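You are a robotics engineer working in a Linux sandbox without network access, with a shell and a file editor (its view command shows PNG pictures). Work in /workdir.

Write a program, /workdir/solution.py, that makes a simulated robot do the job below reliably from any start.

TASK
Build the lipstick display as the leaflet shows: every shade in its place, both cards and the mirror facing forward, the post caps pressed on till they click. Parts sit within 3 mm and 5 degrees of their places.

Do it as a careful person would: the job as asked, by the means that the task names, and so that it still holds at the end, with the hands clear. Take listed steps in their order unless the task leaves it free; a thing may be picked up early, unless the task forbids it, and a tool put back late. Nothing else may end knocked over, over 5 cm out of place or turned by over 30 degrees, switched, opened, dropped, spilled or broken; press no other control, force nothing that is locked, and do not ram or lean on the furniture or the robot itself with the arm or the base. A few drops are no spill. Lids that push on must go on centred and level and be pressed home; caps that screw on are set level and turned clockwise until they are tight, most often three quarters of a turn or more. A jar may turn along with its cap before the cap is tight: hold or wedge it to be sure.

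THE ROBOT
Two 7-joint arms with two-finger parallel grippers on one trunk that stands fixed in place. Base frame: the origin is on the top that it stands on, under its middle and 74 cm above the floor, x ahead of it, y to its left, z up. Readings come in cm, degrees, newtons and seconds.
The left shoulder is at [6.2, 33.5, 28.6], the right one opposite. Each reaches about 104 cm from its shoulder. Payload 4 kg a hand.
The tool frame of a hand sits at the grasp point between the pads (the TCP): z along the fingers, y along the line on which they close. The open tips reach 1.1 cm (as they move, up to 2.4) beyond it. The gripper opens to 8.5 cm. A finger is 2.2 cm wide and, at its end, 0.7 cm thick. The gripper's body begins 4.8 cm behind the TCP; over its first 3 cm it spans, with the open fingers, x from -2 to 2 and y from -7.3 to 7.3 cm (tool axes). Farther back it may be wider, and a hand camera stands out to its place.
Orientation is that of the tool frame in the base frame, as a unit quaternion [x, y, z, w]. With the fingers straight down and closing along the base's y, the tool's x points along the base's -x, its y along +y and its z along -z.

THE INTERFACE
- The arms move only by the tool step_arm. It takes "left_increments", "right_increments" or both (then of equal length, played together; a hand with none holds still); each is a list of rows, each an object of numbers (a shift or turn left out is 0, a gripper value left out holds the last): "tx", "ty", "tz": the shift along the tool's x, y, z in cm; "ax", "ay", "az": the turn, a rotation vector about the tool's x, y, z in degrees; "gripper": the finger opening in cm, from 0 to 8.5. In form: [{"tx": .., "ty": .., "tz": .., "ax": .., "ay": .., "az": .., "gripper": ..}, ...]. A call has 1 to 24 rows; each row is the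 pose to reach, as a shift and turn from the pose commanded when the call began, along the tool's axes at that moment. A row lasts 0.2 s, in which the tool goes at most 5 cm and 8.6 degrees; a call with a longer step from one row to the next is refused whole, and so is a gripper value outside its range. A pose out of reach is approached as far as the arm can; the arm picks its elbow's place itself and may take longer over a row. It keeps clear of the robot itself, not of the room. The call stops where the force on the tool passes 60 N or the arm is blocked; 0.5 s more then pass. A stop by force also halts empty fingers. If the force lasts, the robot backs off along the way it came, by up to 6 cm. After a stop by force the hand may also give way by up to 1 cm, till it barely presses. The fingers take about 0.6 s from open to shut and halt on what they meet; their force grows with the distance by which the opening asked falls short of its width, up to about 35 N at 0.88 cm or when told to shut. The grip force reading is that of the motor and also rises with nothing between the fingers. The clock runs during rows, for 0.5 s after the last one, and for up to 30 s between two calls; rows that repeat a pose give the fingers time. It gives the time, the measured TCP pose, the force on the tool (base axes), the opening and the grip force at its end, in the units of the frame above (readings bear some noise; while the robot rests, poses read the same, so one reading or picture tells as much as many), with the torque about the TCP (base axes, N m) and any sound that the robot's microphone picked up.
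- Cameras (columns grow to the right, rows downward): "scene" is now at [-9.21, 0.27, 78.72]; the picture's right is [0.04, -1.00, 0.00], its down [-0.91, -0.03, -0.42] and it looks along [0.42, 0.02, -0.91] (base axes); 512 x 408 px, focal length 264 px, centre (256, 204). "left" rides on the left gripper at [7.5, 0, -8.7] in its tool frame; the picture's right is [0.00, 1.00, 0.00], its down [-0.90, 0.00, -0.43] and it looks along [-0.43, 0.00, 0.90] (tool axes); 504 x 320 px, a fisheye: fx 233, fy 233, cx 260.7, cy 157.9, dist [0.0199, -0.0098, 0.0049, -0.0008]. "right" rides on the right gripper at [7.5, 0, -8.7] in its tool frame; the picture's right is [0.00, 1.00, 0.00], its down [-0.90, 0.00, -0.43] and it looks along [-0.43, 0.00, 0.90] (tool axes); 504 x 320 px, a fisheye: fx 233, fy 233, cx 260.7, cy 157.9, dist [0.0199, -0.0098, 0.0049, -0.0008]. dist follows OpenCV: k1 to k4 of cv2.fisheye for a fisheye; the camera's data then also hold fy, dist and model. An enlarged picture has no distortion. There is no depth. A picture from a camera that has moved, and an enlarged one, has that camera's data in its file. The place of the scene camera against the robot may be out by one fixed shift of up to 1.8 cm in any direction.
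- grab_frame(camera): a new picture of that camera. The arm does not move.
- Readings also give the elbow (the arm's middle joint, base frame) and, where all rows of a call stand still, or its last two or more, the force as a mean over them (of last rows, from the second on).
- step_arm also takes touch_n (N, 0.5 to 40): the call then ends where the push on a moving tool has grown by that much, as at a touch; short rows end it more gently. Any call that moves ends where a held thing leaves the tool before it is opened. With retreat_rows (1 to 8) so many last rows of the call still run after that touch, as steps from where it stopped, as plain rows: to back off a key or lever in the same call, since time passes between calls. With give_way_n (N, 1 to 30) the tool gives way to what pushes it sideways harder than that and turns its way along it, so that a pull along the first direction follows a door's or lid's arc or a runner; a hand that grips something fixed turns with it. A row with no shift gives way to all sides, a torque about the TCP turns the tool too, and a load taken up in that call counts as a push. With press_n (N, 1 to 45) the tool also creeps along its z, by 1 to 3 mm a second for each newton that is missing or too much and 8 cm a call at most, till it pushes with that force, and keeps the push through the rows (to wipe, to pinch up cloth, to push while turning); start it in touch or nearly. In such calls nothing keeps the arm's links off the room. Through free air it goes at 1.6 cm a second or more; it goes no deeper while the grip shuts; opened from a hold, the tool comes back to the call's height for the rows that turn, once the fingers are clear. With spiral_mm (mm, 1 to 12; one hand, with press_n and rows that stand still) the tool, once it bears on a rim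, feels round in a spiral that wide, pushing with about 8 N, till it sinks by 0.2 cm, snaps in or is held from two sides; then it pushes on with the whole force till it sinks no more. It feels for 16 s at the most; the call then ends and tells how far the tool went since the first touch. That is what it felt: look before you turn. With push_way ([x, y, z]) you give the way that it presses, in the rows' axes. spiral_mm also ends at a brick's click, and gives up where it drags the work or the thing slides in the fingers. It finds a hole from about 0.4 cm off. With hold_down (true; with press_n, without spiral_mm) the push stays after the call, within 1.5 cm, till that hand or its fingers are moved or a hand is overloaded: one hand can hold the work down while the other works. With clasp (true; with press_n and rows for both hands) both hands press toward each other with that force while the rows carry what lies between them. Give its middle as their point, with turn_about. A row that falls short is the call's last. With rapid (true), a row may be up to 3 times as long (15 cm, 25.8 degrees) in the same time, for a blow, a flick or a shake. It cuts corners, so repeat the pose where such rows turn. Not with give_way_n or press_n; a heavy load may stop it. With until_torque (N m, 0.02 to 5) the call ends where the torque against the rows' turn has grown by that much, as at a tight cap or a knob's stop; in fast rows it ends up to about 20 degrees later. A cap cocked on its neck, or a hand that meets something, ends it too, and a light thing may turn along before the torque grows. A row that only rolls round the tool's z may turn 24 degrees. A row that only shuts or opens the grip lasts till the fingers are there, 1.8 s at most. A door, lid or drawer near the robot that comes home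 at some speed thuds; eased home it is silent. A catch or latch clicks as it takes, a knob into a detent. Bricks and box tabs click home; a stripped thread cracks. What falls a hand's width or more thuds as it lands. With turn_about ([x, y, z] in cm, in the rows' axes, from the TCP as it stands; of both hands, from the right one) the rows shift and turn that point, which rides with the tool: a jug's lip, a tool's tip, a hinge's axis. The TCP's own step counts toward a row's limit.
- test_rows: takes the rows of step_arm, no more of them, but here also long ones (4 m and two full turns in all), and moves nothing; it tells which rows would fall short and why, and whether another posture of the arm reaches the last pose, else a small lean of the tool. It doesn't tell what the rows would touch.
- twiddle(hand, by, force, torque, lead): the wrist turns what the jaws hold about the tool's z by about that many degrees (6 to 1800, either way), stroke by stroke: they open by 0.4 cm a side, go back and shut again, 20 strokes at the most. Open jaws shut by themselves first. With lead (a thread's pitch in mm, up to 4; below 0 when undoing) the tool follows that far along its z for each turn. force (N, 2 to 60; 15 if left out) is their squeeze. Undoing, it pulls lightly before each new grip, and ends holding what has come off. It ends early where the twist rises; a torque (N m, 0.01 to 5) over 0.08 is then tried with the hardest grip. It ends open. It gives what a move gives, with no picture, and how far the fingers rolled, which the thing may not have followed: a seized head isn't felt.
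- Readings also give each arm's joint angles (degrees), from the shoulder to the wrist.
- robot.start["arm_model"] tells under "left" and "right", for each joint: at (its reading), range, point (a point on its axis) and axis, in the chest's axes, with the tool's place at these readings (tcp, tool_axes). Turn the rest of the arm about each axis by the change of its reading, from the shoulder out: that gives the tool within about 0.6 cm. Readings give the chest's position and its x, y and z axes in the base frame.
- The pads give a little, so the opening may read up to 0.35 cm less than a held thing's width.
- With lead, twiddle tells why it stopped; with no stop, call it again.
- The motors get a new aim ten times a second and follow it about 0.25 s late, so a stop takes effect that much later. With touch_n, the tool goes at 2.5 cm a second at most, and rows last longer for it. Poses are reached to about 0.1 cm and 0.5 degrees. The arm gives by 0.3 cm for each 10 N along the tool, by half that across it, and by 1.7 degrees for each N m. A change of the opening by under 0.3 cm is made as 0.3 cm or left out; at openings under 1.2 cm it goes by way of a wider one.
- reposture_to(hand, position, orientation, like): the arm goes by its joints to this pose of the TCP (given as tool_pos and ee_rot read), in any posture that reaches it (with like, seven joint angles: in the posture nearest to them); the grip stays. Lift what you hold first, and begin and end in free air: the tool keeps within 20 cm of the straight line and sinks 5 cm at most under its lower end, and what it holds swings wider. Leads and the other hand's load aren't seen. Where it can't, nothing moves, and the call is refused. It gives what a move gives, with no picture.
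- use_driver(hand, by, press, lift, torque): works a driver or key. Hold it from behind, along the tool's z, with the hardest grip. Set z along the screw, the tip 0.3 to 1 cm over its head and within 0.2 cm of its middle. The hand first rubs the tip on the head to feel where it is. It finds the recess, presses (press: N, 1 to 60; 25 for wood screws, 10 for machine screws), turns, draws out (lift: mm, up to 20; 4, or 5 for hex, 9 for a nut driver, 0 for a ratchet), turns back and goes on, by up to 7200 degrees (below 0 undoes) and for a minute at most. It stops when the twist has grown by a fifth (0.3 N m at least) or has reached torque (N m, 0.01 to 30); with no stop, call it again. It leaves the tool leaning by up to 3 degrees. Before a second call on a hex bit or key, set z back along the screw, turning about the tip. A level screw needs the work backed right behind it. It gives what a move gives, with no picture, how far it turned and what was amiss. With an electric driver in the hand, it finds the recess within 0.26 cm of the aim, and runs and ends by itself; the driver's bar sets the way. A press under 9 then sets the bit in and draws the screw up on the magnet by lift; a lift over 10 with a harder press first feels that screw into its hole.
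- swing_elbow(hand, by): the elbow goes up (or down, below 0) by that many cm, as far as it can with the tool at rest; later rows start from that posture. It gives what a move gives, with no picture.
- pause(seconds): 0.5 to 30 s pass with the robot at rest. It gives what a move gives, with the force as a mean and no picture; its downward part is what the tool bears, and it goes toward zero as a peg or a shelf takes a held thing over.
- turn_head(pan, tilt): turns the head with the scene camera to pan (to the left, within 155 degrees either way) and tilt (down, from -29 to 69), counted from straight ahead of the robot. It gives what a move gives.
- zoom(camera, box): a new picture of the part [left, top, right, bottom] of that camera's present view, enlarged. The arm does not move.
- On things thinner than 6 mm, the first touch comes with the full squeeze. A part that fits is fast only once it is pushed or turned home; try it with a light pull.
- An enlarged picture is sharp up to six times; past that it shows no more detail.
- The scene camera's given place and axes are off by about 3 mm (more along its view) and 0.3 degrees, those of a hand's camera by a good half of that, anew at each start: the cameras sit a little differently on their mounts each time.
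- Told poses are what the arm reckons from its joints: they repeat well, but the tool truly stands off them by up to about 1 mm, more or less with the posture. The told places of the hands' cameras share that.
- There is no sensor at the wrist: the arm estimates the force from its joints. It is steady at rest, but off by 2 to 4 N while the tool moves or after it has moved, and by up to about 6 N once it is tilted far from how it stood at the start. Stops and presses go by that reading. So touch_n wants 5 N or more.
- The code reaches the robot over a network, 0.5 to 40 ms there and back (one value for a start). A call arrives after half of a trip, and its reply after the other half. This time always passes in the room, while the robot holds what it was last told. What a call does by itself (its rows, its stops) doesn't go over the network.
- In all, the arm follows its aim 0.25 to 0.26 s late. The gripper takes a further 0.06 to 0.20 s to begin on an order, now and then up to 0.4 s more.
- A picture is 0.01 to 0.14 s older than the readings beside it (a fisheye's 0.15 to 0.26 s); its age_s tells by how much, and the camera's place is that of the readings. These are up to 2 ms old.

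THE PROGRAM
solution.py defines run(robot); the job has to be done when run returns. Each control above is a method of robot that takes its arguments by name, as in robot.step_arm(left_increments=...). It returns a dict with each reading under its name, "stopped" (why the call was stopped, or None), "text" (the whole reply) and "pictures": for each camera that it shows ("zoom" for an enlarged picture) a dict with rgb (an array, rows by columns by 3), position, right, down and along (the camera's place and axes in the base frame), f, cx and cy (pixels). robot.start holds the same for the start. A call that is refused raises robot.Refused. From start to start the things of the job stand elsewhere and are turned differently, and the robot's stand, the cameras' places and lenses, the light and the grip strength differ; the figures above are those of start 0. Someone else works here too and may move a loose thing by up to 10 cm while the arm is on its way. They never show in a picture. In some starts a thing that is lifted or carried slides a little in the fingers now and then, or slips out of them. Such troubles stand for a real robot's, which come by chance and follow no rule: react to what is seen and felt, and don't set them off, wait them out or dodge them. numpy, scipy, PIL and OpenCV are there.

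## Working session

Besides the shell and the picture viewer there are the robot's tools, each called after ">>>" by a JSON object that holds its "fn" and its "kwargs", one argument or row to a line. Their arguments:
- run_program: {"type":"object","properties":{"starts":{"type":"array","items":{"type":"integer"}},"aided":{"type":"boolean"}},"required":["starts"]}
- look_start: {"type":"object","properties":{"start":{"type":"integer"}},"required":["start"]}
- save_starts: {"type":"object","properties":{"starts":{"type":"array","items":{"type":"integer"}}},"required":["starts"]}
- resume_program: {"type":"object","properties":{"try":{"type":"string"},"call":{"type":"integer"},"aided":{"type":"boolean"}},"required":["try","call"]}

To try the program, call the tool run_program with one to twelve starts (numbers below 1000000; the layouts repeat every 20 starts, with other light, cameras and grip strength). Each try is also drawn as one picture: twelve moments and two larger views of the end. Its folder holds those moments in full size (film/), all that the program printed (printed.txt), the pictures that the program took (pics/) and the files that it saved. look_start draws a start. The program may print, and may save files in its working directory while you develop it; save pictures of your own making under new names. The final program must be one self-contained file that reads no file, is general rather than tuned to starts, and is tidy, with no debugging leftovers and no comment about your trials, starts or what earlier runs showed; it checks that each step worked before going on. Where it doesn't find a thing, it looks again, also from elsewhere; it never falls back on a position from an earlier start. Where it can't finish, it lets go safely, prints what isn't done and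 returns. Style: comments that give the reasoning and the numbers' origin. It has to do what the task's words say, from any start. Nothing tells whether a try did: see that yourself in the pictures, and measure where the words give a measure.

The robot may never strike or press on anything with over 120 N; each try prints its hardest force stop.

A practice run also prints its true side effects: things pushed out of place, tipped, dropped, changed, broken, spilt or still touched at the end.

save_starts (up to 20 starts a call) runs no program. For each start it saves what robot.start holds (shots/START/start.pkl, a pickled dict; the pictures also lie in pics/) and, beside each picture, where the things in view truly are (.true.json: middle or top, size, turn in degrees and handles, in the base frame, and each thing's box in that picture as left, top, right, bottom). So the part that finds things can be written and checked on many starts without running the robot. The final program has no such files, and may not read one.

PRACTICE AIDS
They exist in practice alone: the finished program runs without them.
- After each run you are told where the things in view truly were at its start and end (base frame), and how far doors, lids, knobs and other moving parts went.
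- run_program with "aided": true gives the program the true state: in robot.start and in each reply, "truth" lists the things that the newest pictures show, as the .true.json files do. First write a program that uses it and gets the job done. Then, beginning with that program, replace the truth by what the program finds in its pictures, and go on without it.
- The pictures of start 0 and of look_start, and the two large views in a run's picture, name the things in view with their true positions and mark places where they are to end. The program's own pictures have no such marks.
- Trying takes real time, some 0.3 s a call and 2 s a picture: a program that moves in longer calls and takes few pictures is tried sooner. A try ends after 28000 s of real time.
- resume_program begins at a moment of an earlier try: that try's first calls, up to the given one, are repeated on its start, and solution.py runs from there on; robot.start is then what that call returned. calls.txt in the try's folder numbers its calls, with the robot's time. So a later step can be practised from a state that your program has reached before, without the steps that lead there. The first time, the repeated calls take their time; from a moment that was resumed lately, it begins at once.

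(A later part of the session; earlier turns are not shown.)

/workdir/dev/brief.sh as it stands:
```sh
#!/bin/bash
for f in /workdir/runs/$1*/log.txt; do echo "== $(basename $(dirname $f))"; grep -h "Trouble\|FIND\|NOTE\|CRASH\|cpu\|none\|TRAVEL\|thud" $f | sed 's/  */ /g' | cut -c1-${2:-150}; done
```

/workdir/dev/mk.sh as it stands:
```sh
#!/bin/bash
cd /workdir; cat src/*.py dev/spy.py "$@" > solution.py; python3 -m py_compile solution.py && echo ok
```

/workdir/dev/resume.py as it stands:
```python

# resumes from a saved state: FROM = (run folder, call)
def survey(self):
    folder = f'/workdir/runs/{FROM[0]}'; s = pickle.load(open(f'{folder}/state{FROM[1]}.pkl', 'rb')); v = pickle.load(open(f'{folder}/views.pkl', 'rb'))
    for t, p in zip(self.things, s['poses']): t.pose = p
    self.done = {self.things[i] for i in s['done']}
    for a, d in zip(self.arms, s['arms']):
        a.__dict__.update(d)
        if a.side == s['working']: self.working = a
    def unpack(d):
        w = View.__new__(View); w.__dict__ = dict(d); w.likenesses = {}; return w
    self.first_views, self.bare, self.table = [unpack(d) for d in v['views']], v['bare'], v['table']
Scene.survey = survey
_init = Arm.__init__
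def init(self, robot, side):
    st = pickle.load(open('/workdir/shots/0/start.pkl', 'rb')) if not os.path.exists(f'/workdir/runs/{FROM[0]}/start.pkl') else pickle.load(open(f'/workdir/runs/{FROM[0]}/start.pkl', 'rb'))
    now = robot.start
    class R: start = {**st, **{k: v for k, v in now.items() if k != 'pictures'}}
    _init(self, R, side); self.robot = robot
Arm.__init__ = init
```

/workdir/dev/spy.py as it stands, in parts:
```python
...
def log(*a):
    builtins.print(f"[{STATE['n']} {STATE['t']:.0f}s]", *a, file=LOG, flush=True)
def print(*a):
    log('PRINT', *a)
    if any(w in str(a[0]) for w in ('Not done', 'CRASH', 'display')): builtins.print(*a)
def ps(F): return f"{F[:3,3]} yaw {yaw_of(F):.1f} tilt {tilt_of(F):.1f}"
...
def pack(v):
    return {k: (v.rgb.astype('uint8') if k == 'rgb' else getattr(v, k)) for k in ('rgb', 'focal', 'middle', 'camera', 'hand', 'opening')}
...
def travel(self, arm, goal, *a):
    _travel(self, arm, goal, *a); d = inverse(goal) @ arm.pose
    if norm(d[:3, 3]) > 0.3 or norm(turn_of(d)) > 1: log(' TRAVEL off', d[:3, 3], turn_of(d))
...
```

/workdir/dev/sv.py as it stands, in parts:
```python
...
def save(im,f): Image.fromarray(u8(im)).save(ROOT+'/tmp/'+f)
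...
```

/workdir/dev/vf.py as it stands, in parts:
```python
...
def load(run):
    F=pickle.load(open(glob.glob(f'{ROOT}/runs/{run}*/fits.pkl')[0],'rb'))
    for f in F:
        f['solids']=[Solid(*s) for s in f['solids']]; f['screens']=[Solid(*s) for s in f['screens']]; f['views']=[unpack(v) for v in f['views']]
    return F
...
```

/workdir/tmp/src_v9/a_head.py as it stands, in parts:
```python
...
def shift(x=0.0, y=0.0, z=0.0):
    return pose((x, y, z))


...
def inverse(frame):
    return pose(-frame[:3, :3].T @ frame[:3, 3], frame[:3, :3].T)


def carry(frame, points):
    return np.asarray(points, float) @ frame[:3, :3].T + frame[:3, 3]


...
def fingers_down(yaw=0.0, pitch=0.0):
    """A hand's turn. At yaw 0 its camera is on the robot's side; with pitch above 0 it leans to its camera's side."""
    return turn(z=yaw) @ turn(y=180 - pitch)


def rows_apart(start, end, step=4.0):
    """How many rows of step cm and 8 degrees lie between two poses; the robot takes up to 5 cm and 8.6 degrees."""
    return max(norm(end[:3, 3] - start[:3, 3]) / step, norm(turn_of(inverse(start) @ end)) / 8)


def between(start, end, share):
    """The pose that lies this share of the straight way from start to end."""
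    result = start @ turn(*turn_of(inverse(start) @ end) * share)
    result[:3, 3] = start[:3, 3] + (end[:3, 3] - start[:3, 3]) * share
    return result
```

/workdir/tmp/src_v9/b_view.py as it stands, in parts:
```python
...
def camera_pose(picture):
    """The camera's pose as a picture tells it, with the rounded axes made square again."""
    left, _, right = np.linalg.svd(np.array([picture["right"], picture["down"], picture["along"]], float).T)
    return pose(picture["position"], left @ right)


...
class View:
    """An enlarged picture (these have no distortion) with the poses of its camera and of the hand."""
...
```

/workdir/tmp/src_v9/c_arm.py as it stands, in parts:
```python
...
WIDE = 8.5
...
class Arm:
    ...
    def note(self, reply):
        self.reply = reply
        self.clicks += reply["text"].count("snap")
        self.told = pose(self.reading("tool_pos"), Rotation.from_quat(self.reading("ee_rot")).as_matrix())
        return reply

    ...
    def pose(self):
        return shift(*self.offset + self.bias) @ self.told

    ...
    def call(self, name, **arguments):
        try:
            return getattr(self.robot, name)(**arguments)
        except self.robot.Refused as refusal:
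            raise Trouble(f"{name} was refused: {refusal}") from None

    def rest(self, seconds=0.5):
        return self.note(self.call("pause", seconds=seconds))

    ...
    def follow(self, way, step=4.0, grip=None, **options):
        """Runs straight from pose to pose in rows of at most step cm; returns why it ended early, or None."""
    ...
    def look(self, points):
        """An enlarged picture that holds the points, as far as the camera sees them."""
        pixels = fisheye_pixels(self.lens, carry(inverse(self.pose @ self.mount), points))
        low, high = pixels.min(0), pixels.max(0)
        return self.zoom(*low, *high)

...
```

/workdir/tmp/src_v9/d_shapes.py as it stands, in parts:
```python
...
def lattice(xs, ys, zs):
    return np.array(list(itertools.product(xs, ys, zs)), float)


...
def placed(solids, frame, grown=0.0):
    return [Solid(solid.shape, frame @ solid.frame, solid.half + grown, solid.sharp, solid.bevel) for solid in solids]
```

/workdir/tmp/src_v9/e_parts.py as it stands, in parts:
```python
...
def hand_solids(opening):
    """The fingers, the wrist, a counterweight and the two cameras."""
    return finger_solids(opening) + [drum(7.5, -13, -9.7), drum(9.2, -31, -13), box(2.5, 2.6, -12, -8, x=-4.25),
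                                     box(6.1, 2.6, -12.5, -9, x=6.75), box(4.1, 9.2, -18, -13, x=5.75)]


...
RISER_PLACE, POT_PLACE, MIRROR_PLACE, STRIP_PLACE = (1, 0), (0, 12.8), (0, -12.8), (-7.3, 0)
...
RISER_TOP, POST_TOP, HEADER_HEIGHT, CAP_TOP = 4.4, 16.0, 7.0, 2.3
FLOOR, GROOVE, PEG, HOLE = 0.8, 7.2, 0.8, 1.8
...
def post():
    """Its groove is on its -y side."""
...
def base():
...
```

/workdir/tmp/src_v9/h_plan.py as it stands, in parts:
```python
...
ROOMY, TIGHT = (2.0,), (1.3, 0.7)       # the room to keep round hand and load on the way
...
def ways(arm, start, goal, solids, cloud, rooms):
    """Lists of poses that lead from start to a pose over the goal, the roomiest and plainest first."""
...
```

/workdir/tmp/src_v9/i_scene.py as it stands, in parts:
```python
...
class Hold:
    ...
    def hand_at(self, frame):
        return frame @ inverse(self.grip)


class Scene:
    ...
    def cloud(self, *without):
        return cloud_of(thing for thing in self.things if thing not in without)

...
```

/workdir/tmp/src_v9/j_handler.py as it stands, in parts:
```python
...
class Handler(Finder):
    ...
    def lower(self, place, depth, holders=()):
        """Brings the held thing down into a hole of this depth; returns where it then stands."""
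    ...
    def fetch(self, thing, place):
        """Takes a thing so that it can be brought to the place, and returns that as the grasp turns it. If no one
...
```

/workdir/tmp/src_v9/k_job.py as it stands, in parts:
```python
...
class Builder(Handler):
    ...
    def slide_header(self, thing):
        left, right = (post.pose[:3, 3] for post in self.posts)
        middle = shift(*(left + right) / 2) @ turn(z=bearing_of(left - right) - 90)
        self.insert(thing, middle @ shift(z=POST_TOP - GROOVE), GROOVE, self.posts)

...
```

```bash
cd /workdir; dev/brief.sh 035 190; grep -n "header\|ATTEMPT post cap" runs/035_start47/log.txt | head -40 | sed 's/  */ /g' | cut -c1-200
```

```text
== 035_start45
[353 386s] PRINT Trouble: the header card has slipped out of the fingers.
[533 547s] FIND header card [46.76 51.63 1.92] yaw -0.2 tilt 90.0 TRUE gap [ 0.04 -0.02 -0.52] tilt 111 yaw -90.0 [([50.3, 51.6, 1.4], 111)]
[533 547s] PRINT Trouble: no arm can bring the header card to its place.
[533 547s] PRINT Trouble: no arm can bring the header card to its place.
[533 547s] PRINT Trouble: no arm can bring the header card to its place.
[533 547s] PRINT Trouble: no arm can bring the header card to its place.
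[555 580s] PRINT Trouble: the gloss riser has slipped out of the fingers.
[581 602s] FIND gloss riser [18.37 67.09 0.01] yaw 46.5 tilt 0.1 TRUE gap [ 0.13 -0.08 -0.01] tilt 0 yaw 137.0 [([18.5, 67.0, 2.2], 0)]
[593 613s] PRINT Trouble: the gloss riser is no longer where it was.
[775 772s] FIND gloss riser [11.1 66.1 0.02] yaw 47.8 tilt 0.1 TRUE gap [ 0.09 -0.1 -0.02] tilt 0 yaw 138.0 [([11.2, 66.0, 2.2], 0)]
[951 1000s] step l 24 {} pos [ 42.64 -10.42 27.85] F [-0.1 0.9 -0.4] [-0.19 0. -0.05] w 0.0 28.1 | heard: thud / stopped in row 5 (left hand): the held thing left the tool HEARD
[952 1002s] PRINT Trouble: the purple gloss has slipped out of the fingers.
[1139 1171s] FIND purple gloss [43.05 -8.45 0.9 ] yaw 70.8 tilt 89.9 []
[1173 1226s] step l 4 {} pos [25.46 -6. 17.78] F [1.9 5.6 1. ] [-0.47 0.41 -0.52] w 0.0 28.9 | heard: thud / stopped in row 4 (left hand): the held thing left the tool HEARD
[1174 1228s] PRINT Trouble: the purple gloss has slipped out of the fingers.
[1350 1386s] FIND purple gloss [24.04 -8.73 1.07] yaw -143.0 tilt 91.1 []
[1350 1386s] PRINT Trouble: no arm can bring the purple gloss to its place.
[1350 1386s] PRINT Trouble: no arm can bring the purple gloss to its place.
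[1350 1386s] PRINT Trouble: no arm can bring the purple gloss to its place.
[1506 1597s] step l 20 {} pos [42.94 26.92 25.8 ] F [ 1.7 1.3 -0.8] [-0.1 0.22 -0.29] w 0.0 19.8 | heard: thud / stopped in row 5 (left hand): the held thing left the tool HEARD
[1507 1598s] PRINT Trouble: the red lipstick has slipped out of the fingers.
[1687 1771s] FIND red lipstick [44.35 25.09 3.54] yaw 168.2 tilt 89.1 TRUE gap [ 0.13 -0.03 0. ] tilt 90 yaw -101.0 [([40.9, 25.8, 3.6], 90)]
[1905 2053s] PRINT Trouble: no arm can bring the red lipstick to its place.
[1906 2063s] PRINT Trouble: no arm can bring the red lipstick to its place.
[1906 2063s] PRINT Trouble: no arm can bring the red lipstick to its place.
[1906 2063s] PRINT Trouble: no arm can bring the red lipstick to its place.
[1906 2063s] PRINT Trouble: no arm can bring the header card to its place.
[1906 2063s] PRINT Trouble: no arm can bring the header card to its place.
[1906 2063s] PRINT Trouble: no arm can bring the header card to its place.
[1906 2063s] PRINT Trouble: no arm can bring the header card to its place.
[1906 2063s] PRINT Trouble: no arm can bring the header card to its place.
[2023 2232s] PRINT Trouble: no arm can bring the red lipstick to its place.
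[2024 2242s] PRINT Trouble: no arm can bring the red lipstick to its place.
[2024 2242s] PRINT Trouble: no arm can bring the red lipstick to its place.
[2024 2242s] PRINT Trouble: no arm can bring the red lipstick to its place.
[2024 2242s] PRINT Trouble: no arm can bring the red lipstick to its place.
[2032 2284s] cpu 238 MB 646
== 035_start46
[1146 1350s] cpu 57 MB 587
== 035_start47
[1148 1390s] cpu 59 MB 568
72:[355 393s] ATTEMPT header card
73:[355 393s] PLAN header card [41.22 36.45 0.5 ] yaw -0.2 tilt 0.0 -> left pick yaw -90 to [34. 4. 10.] 0 put yaw -90 lean 0 cost 2.1
74:[364 404s] fit#45 take header card d [-0.05 -0.02 0. ] [0. 0. 0.15] q 0.96 TRUE gap [0.06 0.1 0. ] tilt 0 yaw -90.0
76:[368 408s] fit#46 take header card d [-0.01 0.01 0. ] [ 0. 0. -0.03] q 0.97 TRUE gap [0.07 0.11 0. ] tilt 0 yaw -90.0
78:[372 411s] fit#47 take header card d [-0.01 -0.01 0. ] [0. 0. 0.] q 0.96 TRUE gap [0.05 0.12 0. ] tilt 0 yaw -90.0
79:[381 426s] fit#48 regard/lower header card d [0. 0.02 0. ] [-0. -0. 0.05] q 0.73 TRUE gap [ 0.02 0.19 -2.42] tilt 2 yaw -90.0
80:[381 426s] REGARD header card foot moved [-0.01 0.05 0.01] [ 0.08 -0.04 0.19] TRUE gap [ 0.02 0.19 -2.42] tilt 2 yaw -90.0
81:[382 426s] fit#49 sight header card d [-0.05 0.07 0. ] [ 0. 0. -0.3] q 0.81 
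83:[386 431s] PRINT header card levelled at [-0.05 -0. 1.84] -0.14
84:[391 433s] fit#50 regard/lower header card d [ 0. -0.04 0. ] [-0. -0. 0.06] q 0.54 TRUE gap [ 0.23 0.37 -0.57] tilt 4 yaw -90.0
85:[391 433s] REGARD header card foot moved [-0.01 -0.04 -0.01] [ 0.09 -0.12 0.19] TRUE gap [ 0.23 0.37 -0.57] tilt 4 yaw -90.0
86:[392 433s] fit#51 sight header card d [-0.02 0.01 0. ] [ 0. 0. -0.02] q 0.69 
88:[397 439s] fit#52 regard/sink header card d [ 0. -0.02 0. ] [-0. 0. -0.07] q 0.55 TRUE gap [ 0.36 0.52 -0.63] tilt 6 yaw -90.0
89:[397 439s] REGARD header card foot moved [ 0.02 -0.05 0.01] [-0.06 -0.01 -0. ] TRUE gap [ 0.36 0.52 -0.63] tilt 6 yaw -90.0
90:[397 439s] PRINT header card foot at [ 0.04 -0.03 7.04] 7.06
91:[399 440s] fit#53 sight header card d [-0.01 -0.02 0. ] [ 0. 0. -0.22] q 0.72 
93:[403 446s] PRINT header card levelled at [0.05 0.01 0.48] 0.2
94:[408 449s] fit#54 regard/lower header card d [0. 0.02 0. ] [-0. -0. 0.04] q 0.69 TRUE gap [ 0.21 0.33 -0.18] tilt 5 yaw -90.0
95:[408 449s] REGARD header card foot moved [0.01 0. 0. ] [ 0. -0.06 0.19] TRUE gap [ 0.21 0.33 -0.18] tilt 5 yaw -90.0
96:[409 449s] fit#55 sight header card d [ 0.06 -0.02 0. ] [0. 0. 0.1] q 0.63 
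99:[416 459s] fit#56 regard/sink header card d [-0. -0.02 0. ] [-0. -0. 0.05] q 0.63 TRUE gap [ 0.2 1.09 -0.38] tilt 18 yaw -90.0
100:[416 459s] REGARD header card foot moved [ 0.04 -0.01 0. ] [ 0.01 -0.03 0.23] TRUE gap [ 0.2 1.09 -0.38] tilt 18 yaw -90.0
101:[416 459s] PRINT header card foot at [ 0.16 -0.51 4.68] 4.73
105:[421 472s] fit#57 regard/sink header card d [ 0. -0.06 0. ] [-0. 0. -0.43] q 0.42 TRUE gap [ 0.28 3. -0.32] tilt 47 yaw -90.0
106:[421 472s] REGARD header card foot moved [-0. -0.12 0.01] [-0.09 -0.06 -0.34] TRUE gap [ 0.28 3. -0.32] tilt 47 yaw -90.0
107:[421 472s] PRINT header card foot at [ 0.07 -0.63 0.12] 0.21
108:[425 477s] fit#58 let_go header card d [-0. -0.11 0. ] [ 0. 0. -1.49] q 0.64 TRUE gap [ 0.11 2.3 -0.2 ] tilt 48 yaw -90.0
109:[425 477s] ATTEMPT post cap
139:[480 538s] ATTEMPT post cap
```

View /workdir/runs/035_start47/film.png

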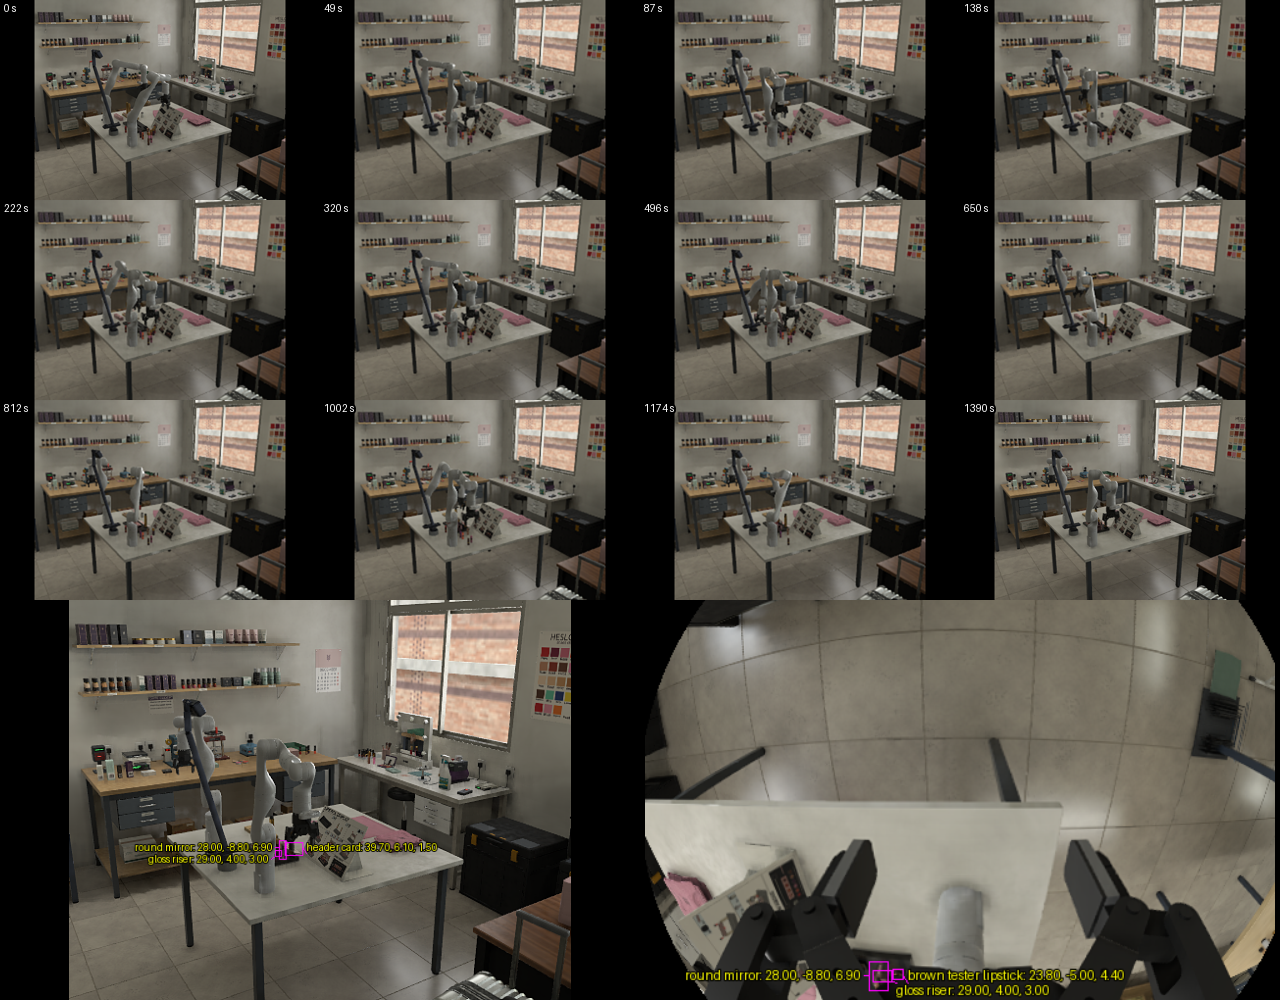

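```bash
cd /workdir; grep -n "ATTEMPT" runs/035_start46/log.txt | cut -c1-60 | tr '\n' ';'; echo; sed -n '350,358p' runs/035_start46/calls.txt; cat > dev/exp_card2.py <<'E'


def scene_view(self, points, name):
    lens = pickle.load(open(f'/workdir/runs/{FROM[0]}/start.pkl', 'rb'))['pictures']['scene']
    local = carry(inverse(camera_pose(lens)), points); px = local[:, :2] / local[:, 2:] * lens['f'] + (lens['cx'], lens['cy'])
    p = self.arms[0].call('zoom', camera='scene', box=[int(v) for v in (*px.min(0), *px.max(0))])['pictures']['zoom']
    v = View(p, camera_pose(p), self.working.pose, self.working.width)
    pickle.dump(dict(view=pack(v), things=[t.pose for t in self.things], held=self.hold and self.hold.pose, truth=STATE.get('truth')), open(name + '.pkl', 'wb'))
    Image.fromarray(v.rgb).save(name + '.png'); return v
from PIL import Image
def build(self):
    self.survey(); thing = self.header
    scene_view(self, carry(self.base.pose, lattice((-11, 11), (-19, 19), (0, 10))), 'sc0')
    _regard = Handler.regard; n = [0]
    def regard(s):
        n[0] += 1; scene_view(s, carry(s.hold.pose, lattice((-1, 1), (-14, 14), (-5, 10))), f'sc{n[0]}'); return _regard(s)
    Handler.regard = regard
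    self.slide_header(thing)
    scene_view(self, carry(thing.pose, lattice((-1, 1), (-14, 14), (-5, 10))), 'sc9')
Builder.build = build
E
echo "FROM=('035_start46',$(grep 'ATTEMPT header' runs/035_start46/log.txt | sed 's/\[\([0-9]*\) .*/\1/'))" > dev/from.py; cat dev/from.py; dev/mk.sh dev/from.py dev/resume.py dev/exp_card2.py
```

```text
25:[274 262s] ATTEMPT post;46:[314 329s] ATTEMPT post;70:[355 382s] ATTEMPT header card;93:[405 445s] ATTEMPT post cap;125:[462 507s] ATTEMPT post cap;155:[525 587s] ATTEMPT gloss riser;173:[571 650s] ATTEMPT pink gloss;195:[618 712s] ATTEMPT orange gloss;216:[657 758s] ATTEMPT red gloss;237:[696 799s] ATTEMPT purple gloss;258:[734 839s] ATTEMPT mirror;279:[773 886s] ATTEMPT shade strip;304:[833 960s] ATTEMPT wand pot;325:[872 1000s] ATTEMPT red lipstick;346:[911 1045s] ATTEMPT orange lipstick;369:[959 1108s] ATTEMPT pink lipstick;391:[1009 1180s] ATTEMPT purple lipstick;414:[1058 1246s] ATTEMPT beige lipstick;437:[1100 1300s] ATTEMPT brown lipstick;
350 377.3 s pause
351 377.3 s zoom
352 378.9 s step_arm
353 380.8 s step_arm
354 381.9 s pause
355 381.9 s zoom
356 382.1 s test_rows
357 382.1 s test_rows
358 382.8 s step_arm
FROM=('035_start46',355)
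ok
```

>>> {"fn": "resume_program", "kwargs": {
  "try": "035_start46",
  "call": 355,
  "aided": true
}}

```text
start 46: the program ran to its end; ended at 444 s after 55 calls; force stops 0; side effects: none; picture: runs/036_start46/film.png
truly, at the start (base frame, cm): grooved post middle [37.0, 40.0, 8.9], turned -90.0 degrees; grooved post middle [37.0, 34.0, 8.9], turned -90.0 degrees; header card middle [41.3, 31.5, 4.0], turned -90.0 degrees; shade strip middle [32.7, 31.5, 2.4], turned -90.0 degrees; round mirror middle [37.0, 24.5, 6.6], turned -90.0 degrees; gloss riser middle [16.9, 49.0, 2.2], turned -5.0 degrees; wand pot middle [10.1, 6.7, 3.4], turned 119.0 degrees; red tester lipstick middle [40.4, -7.8, 3.6], turned 140.0 degrees; orange tester lipstick middle [14.8, -4.2, 3.6], turned 10.0 degrees; pink tester lipstick middle [16.5, -32.5, 3.6], turned 102.0 degrees; purple tester lipstick middle [30.2, -44.8, 3.6], turned -60.0 degrees; beige tester lipstick middle [22.5, -44.8, 3.6], turned -169.0 degrees; brown tester lipstick middle [14.8, -15.1, 3.6], turned 57.0 degrees; pink tester gloss middle [27.3, -32.3, 3.9], turned -75.0 degrees; orange tester gloss middle [39.6, -36.8, 3.9], turned -104.0 degrees; red tester gloss middle [32.8, -26.1, 3.9], turned -122.0 degrees
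truly, at the end (base frame, cm): grooved post middle [34.2, 10.5, 9.2], turned -90.0 degrees; grooved post middle [34.2, -12.5, 9.2], turned 90.0 degrees; header card middle [34.2, -1.1, 13.1], turned -90.0 degrees; shade strip middle [32.7, 31.5, 2.4], turned -90.0 degrees; round mirror middle [37.0, 24.5, 6.6], turned -90.0 degrees; gloss riser middle [16.9, 49.0, 2.2], turned -5.0 degrees; red tester lipstick middle [40.4, -7.8, 3.6], turned 140.0 degrees; orange tester lipstick middle [14.8, -4.2, 3.6], turned 10.0 degrees; pink tester lipstick middle [16.5, -32.5, 3.6], turned 102.0 degrees; purple tester lipstick middle [30.2, -44.8, 3.6], turned -60.0 degrees; beige tester lipstick middle [22.5, -44.8, 3.6], turned -169.0 degrees; brown tester lipstick middle [14.8, -15.1, 3.6], turned 57.0 degrees; pink tester gloss middle [27.3, -32.3, 3.9], turned -75.0 degrees; orange tester gloss middle [39.6, -36.8, 3.9], turned -104.0 degrees; red tester gloss middle [32.8, -26.1, 3.9], turned -122.0 degrees; purple tester gloss middle [39.8, -23.3, 3.9], turned -119.0 degrees
Not done: mirror, header card, shade strip, gloss riser, pink gloss, orange gloss, red gloss, purple gloss, red lipstick, orange lipstick, pink lipstick, purple lipstick, beige lipstick, brown lipstick, wand pot, post cap, post cap.
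```

```bash
cd /workdir; ls runs/036_start46/*.png; rm -f tmp/a.png; python3 - <<'E'
from PIL import Image
import glob
fs=sorted(glob.glob('runs/036_start46/sc*.png')); ims=[Image.open(f) for f in fs]; print([i.size for i in ims])
W=Image.new('RGB',(1536,2*410))
for i,im in enumerate(ims[:6]): W.paste(im,(512*(i%3),410*(i//3)))
W.save('tmp/a.png')
E
```

```text
runs/036_start46/film.png
runs/036_start46/sc0.png
runs/036_start46/sc1.png
runs/036_start46/sc2.png
runs/036_start46/sc3.png
runs/036_start46/sc9.png
[(512, 408), (512, 408), (512, 408), (512, 408), (512, 408)]
```

View /workdir/tmp/a.png

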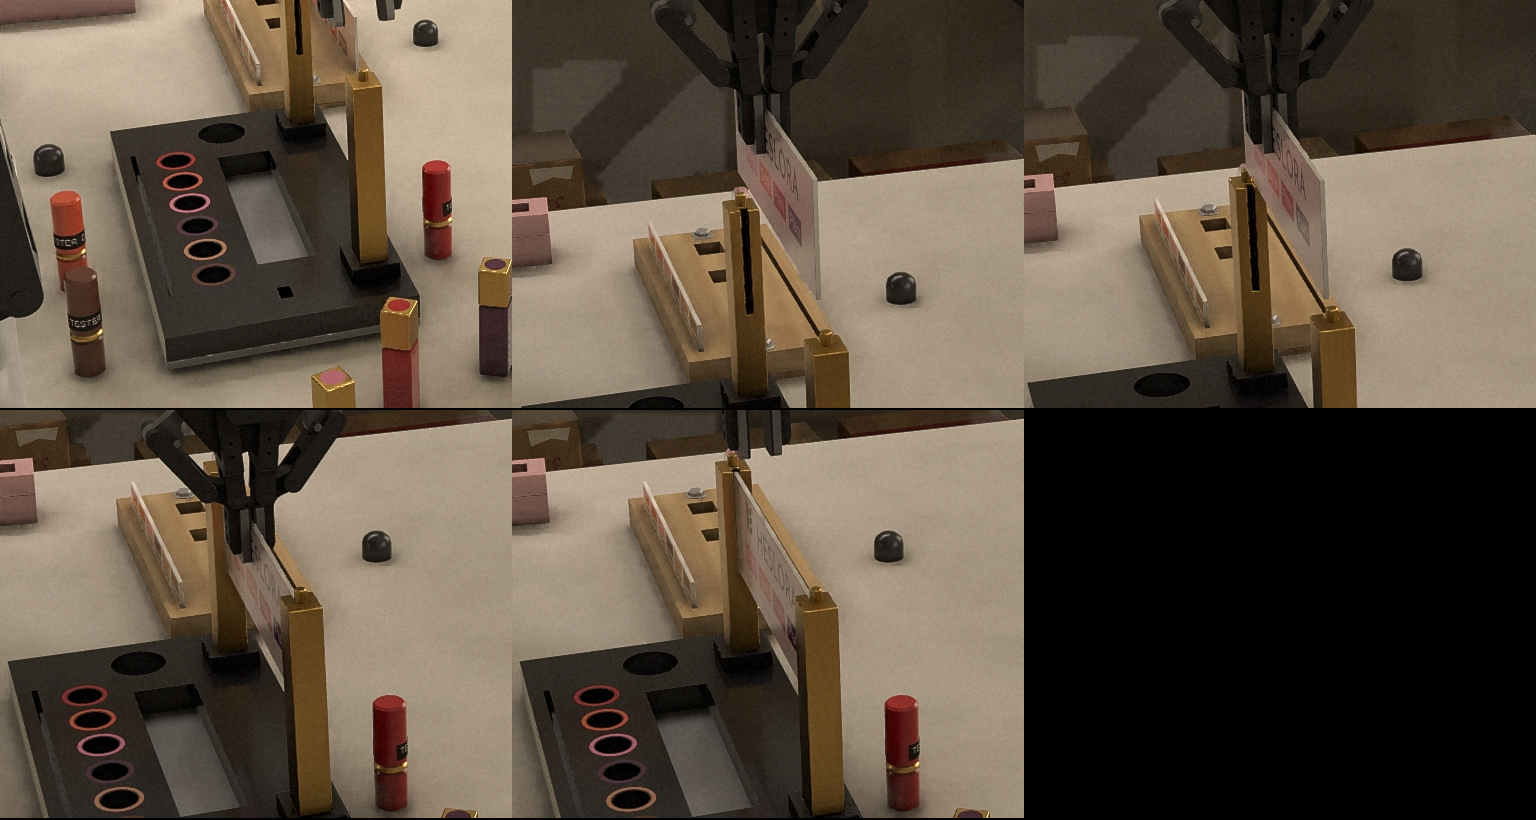

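```bash
cd /workdir; cat > dev/exp_drop2.py <<'E'


RNG = np.random.default_rng(int(time.time()))
def drop(self, thing, place, depth, t):
    """carries it as lower() does and loses it t seconds into the carry"""
    place = self.fetch(thing, place); hold = self.hold; arm = hold.arm; goal = hold.hand_at(shift(z=depth + 2.5) @ place)
    way = next(ways(arm, arm.pose, goal, hand_solids(0.3) + placed(thing.solids, hold.grip), self.cloud(), ROOMY + TIGHT))
    P = [arm.pose]
    for g, step in [(way[0], 4.0)] + [(w, 1.0) for w in way[1:]]:
        n = max(int(np.ceil(rows_apart(P[-1], g, step))), 1); a = P[-1]; P += [between(a, g, (i + 1) / n) for i in range(n)]
    k = min(int(t / 0.2), len(P) - 5)
    if k > 8: arm.follow(P[1:k - 7], step=4.0); P = P[k - 8:]; k = 8
    rows = arm.rows(P[1:k + 5], arm.pose)
    for r in rows[k:]: r['gripper'] = 1.25
    arm.note(arm.call('step_arm', **{arm.side + '_increments': rows})); arm.aim = arm.pose; arm.rest(1.5)
    log('NOTE dropped', thing.name, round(t, 1), ps(hold.pose)); self.hold = None; arm.follow([shift(z=8) @ arm.pose]); return hold
def build(self):
    self.survey()
    left, right = (post.pose[:3, 3] for post in self.posts)
    drop(self, self.header, shift(*(left + right) / 2) @ shift(z=POST_TOP - GROOVE), GROOVE, RNG.uniform(0, 4.5))
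    drop(self, self.strip, self.base.pose @ shift(*STRIP_PLACE, FLOOR), 1.8, RNG.uniform(0, 4.5))
    self.travel(self.working, shift(30, 20, 32) @ fingers_down(90), WIDE)
    v = self.working.look(lattice((15, 55), (-5, 50), [0])); Image.fromarray(v.rgb).save('end.png')
    log('NOTE', [(o['name'], o['centre'], o['tilt'], o['yaw']) for o in STATE['truth'] if any(w in o['name'] for w in ('card', 'strip', 'mirror'))])
from PIL import Image
Builder.build = build
E
dev/mk.sh dev/from.py dev/resume.py dev/exp_drop2.py
```

```text
ok
```

>>> {"fn": "resume_program", "kwargs": {
  "try": "035_start46",
  "call": 355,
  "aided": true
}}

```text
start 46: the program ran to its end; ended at 441 s after 53 calls; force stops 0; side effects: none; picture: runs/037_start46/film.png
truly, at the start (base frame, cm): grooved post middle [37.0, 40.0, 8.9], turned -90.0 degrees; grooved post middle [37.0, 34.0, 8.9], turned -90.0 degrees; header card middle [41.3, 31.5, 4.0], turned -90.0 degrees; shade strip middle [32.7, 31.5, 2.4], turned -90.0 degrees; round mirror middle [37.0, 24.5, 6.6], turned -90.0 degrees; gloss riser middle [16.9, 49.0, 2.2], turned -5.0 degrees; wand pot middle [10.1, 6.7, 3.4], turned 119.0 degrees; red tester lipstick middle [40.4, -7.8, 3.6], turned 140.0 degrees; orange tester lipstick middle [14.8, -4.2, 3.6], turned 10.0 degrees; pink tester lipstick middle [16.5, -32.5, 3.6], turned 102.0 degrees; purple tester lipstick middle [30.2, -44.8, 3.6], turned -60.0 degrees; beige tester lipstick middle [22.5, -44.8, 3.6], turned -169.0 degrees; brown tester lipstick middle [14.8, -15.1, 3.6], turned 57.0 degrees; pink tester gloss middle [27.3, -32.3, 3.9], turned -75.0 degrees; orange tester gloss middle [39.6, -36.8, 3.9], turned -104.0 degrees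; red tester gloss middle [32.8, -26.1, 3.9], turned -122.0 degrees
truly, at the end (base frame, cm): grooved post middle [34.2, 10.5, 9.2], turned -90.0 degrees; grooved post middle [34.2, -12.5, 9.2], turned 90.0 degrees; header card middle [40.4, 28.3, 2.5], turned -79.0 degrees; shade strip middle [35.3, 31.4, 2.7], turned -96.0 degrees; round mirror middle [37.0, 24.5, 6.6], turned -91.0 degrees; gloss riser middle [16.9, 49.0, 2.2], turned -5.0 degrees; red tester lipstick middle [40.4, -7.8, 3.6], turned 140.0 degrees; orange tester lipstick middle [14.8, -4.2, 3.6], turned 10.0 degrees; pink tester lipstick middle [16.5, -32.5, 3.6], turned 102.0 degrees; purple tester lipstick middle [30.2, -44.8, 3.6], turned -60.0 degrees; beige tester lipstick middle [22.5, -44.8, 3.6], turned -169.0 degrees; brown tester lipstick middle [14.8, -15.1, 3.6], turned 57.0 degrees; pink tester gloss middle [27.3, -32.3, 3.9], turned -75.0 degrees; orange tester gloss middle [39.6, -36.8, 3.9], turned -104.0 degrees; red tester gloss middle [32.8, -26.1, 3.9], turned -122.0 degrees; purple tester gloss middle [39.8, -23.3, 3.9], turned -119.0 degrees
Not done: mirror, header card, shade strip, gloss riser, pink gloss, orange gloss, red gloss, purple gloss, red lipstick, orange lipstick, pink lipstick, purple lipstick, beige lipstick, brown lipstick, wand pot, post cap, post cap.
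```

>>> {"fn": "resume_program", "kwargs": {
  "try": "035_start46",
  "call": 355,
  "aided": true
}}

```text
start 46: the program ran to its end; ended at 439 s after 54 calls; force stops 0; side effects: none; picture: runs/038_start46/film.png
truly, at the start (base frame, cm): grooved post middle [37.0, 40.0, 8.9], turned -90.0 degrees; grooved post middle [37.0, 34.0, 8.9], turned -90.0 degrees; header card middle [41.3, 31.5, 4.0], turned -90.0 degrees; shade strip middle [32.7, 31.5, 2.4], turned -90.0 degrees; round mirror middle [37.0, 24.5, 6.6], turned -90.0 degrees; gloss riser middle [16.9, 49.0, 2.2], turned -5.0 degrees; wand pot middle [10.1, 6.7, 3.4], turned 119.0 degrees; red tester lipstick middle [40.4, -7.8, 3.6], turned 140.0 degrees; orange tester lipstick middle [14.8, -4.2, 3.6], turned 10.0 degrees; pink tester lipstick middle [16.5, -32.5, 3.6], turned 102.0 degrees; purple tester lipstick middle [30.2, -44.8, 3.6], turned -60.0 degrees; beige tester lipstick middle [22.5, -44.8, 3.6], turned -169.0 degrees; brown tester lipstick middle [14.8, -15.1, 3.6], turned 57.0 degrees; pink tester gloss middle [27.3, -32.3, 3.9], turned -75.0 degrees; orange tester gloss middle [39.6, -36.8, 3.9], turned -104.0 degrees; red tester gloss middle [32.8, -26.1, 3.9], turned -122.0 degrees
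truly, at the end (base frame, cm): grooved post middle [34.2, 10.5, 9.2], turned -90.0 degrees; grooved post middle [34.2, -12.5, 9.2], turned 90.0 degrees; header card middle [41.4, 31.5, 4.0], turned -90.0 degrees; shade strip middle [34.7, 31.5, 2.5], turned -90.0 degrees; round mirror middle [37.0, 24.5, 6.6], turned -90.0 degrees; gloss riser middle [16.9, 49.0, 2.2], turned -5.0 degrees; red tester lipstick middle [40.4, -7.8, 3.6], turned 140.0 degrees; orange tester lipstick middle [14.8, -4.2, 3.6], turned 10.0 degrees; pink tester lipstick middle [16.5, -32.5, 3.6], turned 102.0 degrees; purple tester lipstick middle [30.2, -44.8, 3.6], turned -60.0 degrees; beige tester lipstick middle [22.5, -44.8, 3.6], turned -169.0 degrees; brown tester lipstick middle [14.8, -15.1, 3.6], turned 57.0 degrees; pink tester gloss middle [27.3, -32.3, 3.9], turned -75.0 degrees; orange tester gloss middle [39.6, -36.8, 3.9], turned -104.0 degrees; red tester gloss middle [32.8, -26.1, 3.9], turned -122.0 degrees; purple tester gloss middle [39.8, -23.3, 3.9], turned -119.0 degrees
Not done: mirror, header card, shade strip, gloss riser, pink gloss, orange gloss, red gloss, purple gloss, red lipstick, orange lipstick, pink lipstick, purple lipstick, beige lipstick, brown lipstick, wand pot, post cap, post cap.
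```

>>> {"fn": "resume_program", "kwargs": {
  "try": "035_start46",
  "call": 355,
  "aided": true
}}

```text
start 46: the program ran to its end; ended at 441 s after 54 calls; force stops 0; side effects: none; picture: runs/039_start46/film.png
truly, at the start (base frame, cm): grooved post middle [37.0, 40.0, 8.9], turned -90.0 degrees; grooved post middle [37.0, 34.0, 8.9], turned -90.0 degrees; header card middle [41.3, 31.5, 4.0], turned -90.0 degrees; shade strip middle [32.7, 31.5, 2.4], turned -90.0 degrees; round mirror middle [37.0, 24.5, 6.6], turned -90.0 degrees; gloss riser middle [16.9, 49.0, 2.2], turned -5.0 degrees; wand pot middle [10.1, 6.7, 3.4], turned 119.0 degrees; red tester lipstick middle [40.4, -7.8, 3.6], turned 140.0 degrees; orange tester lipstick middle [14.8, -4.2, 3.6], turned 10.0 degrees; pink tester lipstick middle [16.5, -32.5, 3.6], turned 102.0 degrees; purple tester lipstick middle [30.2, -44.8, 3.6], turned -60.0 degrees; beige tester lipstick middle [22.5, -44.8, 3.6], turned -169.0 degrees; brown tester lipstick middle [14.8, -15.1, 3.6], turned 57.0 degrees; pink tester gloss middle [27.3, -32.3, 3.9], turned -75.0 degrees; orange tester gloss middle [39.6, -36.8, 3.9], turned -104.0 degrees; red tester gloss middle [32.8, -26.1, 3.9], turned -122.0 degrees
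truly, at the end (base frame, cm): grooved post middle [34.2, 10.5, 9.2], turned -90.0 degrees; grooved post middle [34.2, -12.5, 9.2], turned 90.0 degrees; header card middle [40.9, 26.4, 2.5], turned -85.0 degrees; shade strip middle [28.1, 29.5, 0.2], turned -90.0 degrees; round mirror middle [37.0, 24.5, 6.6], turned -90.0 degrees; gloss riser middle [16.9, 49.0, 2.2], turned -5.0 degrees; red tester lipstick middle [40.4, -7.8, 3.6], turned 140.0 degrees; orange tester lipstick middle [14.8, -4.2, 3.6], turned 10.0 degrees; pink tester lipstick middle [16.5, -32.5, 3.6], turned 102.0 degrees; purple tester lipstick middle [30.2, -44.8, 3.6], turned -60.0 degrees; beige tester lipstick middle [22.5, -44.8, 3.6], turned -169.0 degrees; brown tester lipstick middle [14.8, -15.1, 3.6], turned 57.0 degrees; pink tester gloss middle [27.3, -32.3, 3.9], turned -75.0 degrees; orange tester gloss middle [39.6, -36.8, 3.9], turned -104.0 degrees; red tester gloss middle [32.8, -26.1, 3.9], turned -122.0 degrees; purple tester gloss middle [39.8, -23.3, 3.9], turned -119.0 degrees
Not done: mirror, header card, shade strip, gloss riser, pink gloss, orange gloss, red gloss, purple gloss, red lipstick, orange lipstick, pink lipstick, purple lipstick, beige lipstick, brown lipstick, wand pot, post cap, post cap.
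```

>>> {"fn": "resume_program", "kwargs": {
  "try": "035_start46",
  "call": 355,
  "aided": true
}}

```text
start 46: the program ran to its end; ended at 442 s after 54 calls; force stops 0; side effects: none; picture: runs/040_start46/film.png
truly, at the start (base frame, cm): grooved post middle [37.0, 40.0, 8.9], turned -90.0 degrees; grooved post middle [37.0, 34.0, 8.9], turned -90.0 degrees; header card middle [41.3, 31.5, 4.0], turned -90.0 degrees; shade strip middle [32.7, 31.5, 2.4], turned -90.0 degrees; round mirror middle [37.0, 24.5, 6.6], turned -90.0 degrees; gloss riser middle [16.9, 49.0, 2.2], turned -5.0 degrees; wand pot middle [10.1, 6.7, 3.4], turned 119.0 degrees; red tester lipstick middle [40.4, -7.8, 3.6], turned 140.0 degrees; orange tester lipstick middle [14.8, -4.2, 3.6], turned 10.0 degrees; pink tester lipstick middle [16.5, -32.5, 3.6], turned 102.0 degrees; purple tester lipstick middle [30.2, -44.8, 3.6], turned -60.0 degrees; beige tester lipstick middle [22.5, -44.8, 3.6], turned -169.0 degrees; brown tester lipstick middle [14.8, -15.1, 3.6], turned 57.0 degrees; pink tester gloss middle [27.3, -32.3, 3.9], turned -75.0 degrees; orange tester gloss middle [39.6, -36.8, 3.9], turned -104.0 degrees; red tester gloss middle [32.8, -26.1, 3.9], turned -122.0 degrees
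truly, at the end (base frame, cm): grooved post middle [34.2, 10.5, 9.2], turned -90.0 degrees; grooved post middle [34.2, -12.5, 9.2], turned 90.0 degrees; header card middle [45.4, 31.3, 1.4], turned -90.0 degrees; shade strip middle [33.4, 19.0, 11.6], turned -90.0 degrees; round mirror middle [37.0, 24.5, 6.6], turned -90.0 degrees; gloss riser middle [16.9, 49.0, 2.2], turned -5.0 degrees; red tester lipstick middle [40.4, -7.8, 3.6], turned 140.0 degrees; orange tester lipstick middle [14.8, -4.2, 3.6], turned 10.0 degrees; pink tester lipstick middle [16.5, -32.5, 3.6], turned 102.0 degrees; purple tester lipstick middle [30.2, -44.8, 3.6], turned -60.0 degrees; beige tester lipstick middle [22.5, -44.8, 3.6], turned -169.0 degrees; brown tester lipstick middle [14.8, -15.1, 3.6], turned 57.0 degrees; pink tester gloss middle [27.3, -32.3, 3.9], turned -75.0 degrees; orange tester gloss middle [39.6, -36.8, 3.9], turned -104.0 degrees; red tester gloss middle [32.8, -26.1, 3.9], turned -122.0 degrees; purple tester gloss middle [39.8, -23.3, 3.9], turned -119.0 degrees
Not done: mirror, header card, shade strip, gloss riser, pink gloss, orange gloss, red gloss, purple gloss, red lipstick, orange lipstick, pink lipstick, purple lipstick, beige lipstick, brown lipstick, wand pot, post cap, post cap.
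```

>>> {"fn": "resume_program", "kwargs": {
  "try": "035_start46",
  "call": 355,
  "aided": true
}}

```text
start 46: the program ran to its end; ended at 445 s after 55 calls; force stops 0; side effects: none; picture: runs/041_start46/film.png
truly, at the start (base frame, cm): grooved post middle [37.0, 40.0, 8.9], turned -90.0 degrees; grooved post middle [37.0, 34.0, 8.9], turned -90.0 degrees; header card middle [41.3, 31.5, 4.0], turned -90.0 degrees; shade strip middle [32.7, 31.5, 2.4], turned -90.0 degrees; round mirror middle [37.0, 24.5, 6.6], turned -90.0 degrees; gloss riser middle [16.9, 49.0, 2.2], turned -5.0 degrees; wand pot middle [10.1, 6.7, 3.4], turned 119.0 degrees; red tester lipstick middle [40.4, -7.8, 3.6], turned 140.0 degrees; orange tester lipstick middle [14.8, -4.2, 3.6], turned 10.0 degrees; pink tester lipstick middle [16.5, -32.5, 3.6], turned 102.0 degrees; purple tester lipstick middle [30.2, -44.8, 3.6], turned -60.0 degrees; beige tester lipstick middle [22.5, -44.8, 3.6], turned -169.0 degrees; brown tester lipstick middle [14.8, -15.1, 3.6], turned 57.0 degrees; pink tester gloss middle [27.3, -32.3, 3.9], turned -75.0 degrees; orange tester gloss middle [39.6, -36.8, 3.9], turned -104.0 degrees; red tester gloss middle [32.8, -26.1, 3.9], turned -122.0 degrees
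truly, at the end (base frame, cm): grooved post middle [34.2, 10.5, 9.2], turned -90.0 degrees; grooved post middle [34.2, -12.5, 9.2], turned 90.0 degrees; header card middle [41.0, 24.4, 2.5], turned -90.0 degrees; shade strip middle [34.8, 27.8, 2.5], turned -94.0 degrees; round mirror middle [37.0, 24.5, 6.6], turned -90.0 degrees; gloss riser middle [16.9, 49.0, 2.2], turned -5.0 degrees; red tester lipstick middle [40.4, -7.8, 3.6], turned 140.0 degrees; orange tester lipstick middle [14.8, -4.2, 3.6], turned 10.0 degrees; pink tester lipstick middle [16.5, -32.5, 3.6], turned 102.0 degrees; purple tester lipstick middle [30.2, -44.8, 3.6], turned -60.0 degrees; beige tester lipstick middle [22.5, -44.8, 3.6], turned -169.0 degrees; brown tester lipstick middle [14.8, -15.1, 3.6], turned 57.0 degrees; pink tester gloss middle [27.3, -32.3, 3.9], turned -75.0 degrees; orange tester gloss middle [39.6, -36.8, 3.9], turned -104.0 degrees; red tester gloss middle [32.8, -26.1, 3.9], turned -122.0 degrees; purple tester gloss middle [39.8, -23.3, 3.9], turned -119.0 degrees
Not done: mirror, header card, shade strip, gloss riser, pink gloss, orange gloss, red gloss, purple gloss, red lipstick, orange lipstick, pink lipstick, purple lipstick, beige lipstick, brown lipstick, wand pot, post cap, post cap.
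```

>>> {"fn": "resume_program", "kwargs": {
  "try": "035_start46",
  "call": 355,
  "aided": true
}}

```text
start 46: the program ran to its end; ended at 441 s after 55 calls; force stops 0; side effects: none; picture: runs/042_start46/film.png
truly, at the start (base frame, cm): grooved post middle [37.0, 40.0, 8.9], turned -90.0 degrees; grooved post middle [37.0, 34.0, 8.9], turned -90.0 degrees; header card middle [41.3, 31.5, 4.0], turned -90.0 degrees; shade strip middle [32.7, 31.5, 2.4], turned -90.0 degrees; round mirror middle [37.0, 24.5, 6.6], turned -90.0 degrees; gloss riser middle [16.9, 49.0, 2.2], turned -5.0 degrees; wand pot middle [10.1, 6.7, 3.4], turned 119.0 degrees; red tester lipstick middle [40.4, -7.8, 3.6], turned 140.0 degrees; orange tester lipstick middle [14.8, -4.2, 3.6], turned 10.0 degrees; pink tester lipstick middle [16.5, -32.5, 3.6], turned 102.0 degrees; purple tester lipstick middle [30.2, -44.8, 3.6], turned -60.0 degrees; beige tester lipstick middle [22.5, -44.8, 3.6], turned -169.0 degrees; brown tester lipstick middle [14.8, -15.1, 3.6], turned 57.0 degrees; pink tester gloss middle [27.3, -32.3, 3.9], turned -75.0 degrees; orange tester gloss middle [39.6, -36.8, 3.9], turned -104.0 degrees; red tester gloss middle [32.8, -26.1, 3.9], turned -122.0 degrees
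truly, at the end (base frame, cm): grooved post middle [34.2, 10.5, 9.2], turned -90.0 degrees; grooved post middle [34.2, -12.5, 9.2], turned 90.0 degrees; header card middle [41.3, 31.5, 4.0], turned -90.0 degrees; shade strip middle [34.7, 23.7, 2.6], turned -90.0 degrees; round mirror middle [37.0, 24.5, 6.6], turned -90.0 degrees; gloss riser middle [16.9, 49.0, 2.2], turned -5.0 degrees; red tester lipstick middle [40.4, -7.8, 3.6], turned 140.0 degrees; orange tester lipstick middle [14.8, -4.2, 3.6], turned 10.0 degrees; pink tester lipstick middle [16.5, -32.5, 3.6], turned 102.0 degrees; purple tester lipstick middle [30.2, -44.8, 3.6], turned -60.0 degrees; beige tester lipstick middle [22.5, -44.8, 3.6], turned -169.0 degrees; brown tester lipstick middle [14.8, -15.1, 3.6], turned 57.0 degrees; pink tester gloss middle [27.3, -32.3, 3.9], turned -75.0 degrees; orange tester gloss middle [39.6, -36.8, 3.9], turned -104.0 degrees; red tester gloss middle [32.8, -26.1, 3.9], turned -122.0 degrees; purple tester gloss middle [39.8, -23.3, 3.9], turned -119.0 degrees
Not done: mirror, header card, shade strip, gloss riser, pink gloss, orange gloss, red gloss, purple gloss, red lipstick, orange lipstick, pink lipstick, purple lipstick, beige lipstick, brown lipstick, wand pot, post cap, post cap.
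```

```bash
cd /workdir; grep -h "NOTE\|Trouble" runs/03[7-9]_*/log.txt runs/04[0-2]_*/log.txt | sed 's/^\[[^]]*\] //; s/  */ /g' | cut -c1-170; rm -f tmp/a.png; python3 - <<'E'
from PIL import Image
import glob
fs=[f'runs/0{k}_start46/end.png' for k in range(37,43)]
W=Image.new('RGB',(1512,640))
for i,f in enumerate(fs):
    try: W.paste(Image.open(f),(504*(i%3),320*(i//3)))
    except Exception as e: print(e)
W.save('tmp/a.png')
E
```

```text
NOTE dropped header card 1.7 [42.18 26.08 20.15] yaw 0.0 tilt 0.4
NOTE dropped shade strip 0.8 [33.34 28.81 20.12] yaw 0.0 tilt 0.4
NOTE [('header card', [40.4, 28.3, 2.5], 90, -79.0), ('shade strip', [35.3, 31.4, 2.7], 87, -96.0), ('round mirror', [37.0, 24.5, 6.6], 0, -91.0)]
NOTE dropped header card 0.9 [41.9 29.3 20.11] yaw 0.1 tilt 0.5
NOTE dropped shade strip 0.7 [33.27 29.63 20.1 ] yaw 0.1 tilt 0.5
NOTE [('header card', [41.4, 31.5, 4.0], 2, -90.0), ('shade strip', [34.7, 31.5, 2.5], 90, -90.0), ('round mirror', [37.0, 24.5, 6.6], 0, -90.0)]
NOTE dropped header card 2.6 [42.43 21.87 20.12] yaw 0.0 tilt 0.5
NOTE dropped shade strip 1.4 [33.65 27.07 19.99] yaw 0.1 tilt 0.6
NOTE [('header card', [40.9, 26.4, 2.5], 90, -85.0), ('shade strip', [28.1, 29.5, 0.2], 90, -90.0), ('round mirror', [37.0, 24.5, 6.6], 0, -90.0)]
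NOTE dropped header card 0.7 [41.62 30.13 20.12] yaw 0.0 tilt 0.5
NOTE dropped shade strip 4.2 [32.68 16.14 20.16] yaw -0.0 tilt 0.5
NOTE [('header card', [45.4, 31.3, 1.4], 111, -90.0), ('shade strip', [33.4, 19.0, 11.6], 48, -90.0), ('round mirror', [37.0, 24.5, 6.6], 0, -90.0)]
NOTE dropped header card 3.2 [42.29 19.34 20.24] yaw 0.1 tilt 0.6
NOTE dropped shade strip 1.7 [33.94 25.62 20.02] yaw 0.1 tilt 0.5
NOTE [('header card', [41.0, 24.4, 2.5], 90, -90.0), ('shade strip', [34.8, 27.8, 2.5], 90, -94.0), ('round mirror', [37.0, 24.5, 6.6], 0, -90.0)]
NOTE dropped header card 0.0 [41.38 31.58 16.9 ] yaw -0.1 tilt 0.5
NOTE dropped shade strip 2.6 [33.83 21.75 19.93] yaw 0.0 tilt 0.5
NOTE [('header card', [41.3, 31.5, 4.0], 0, -90.0), ('shade strip', [34.7, 23.7, 2.6], 90, -90.0), ('round mirror', [37.0, 24.5, 6.6], 0, -90.0)]
```

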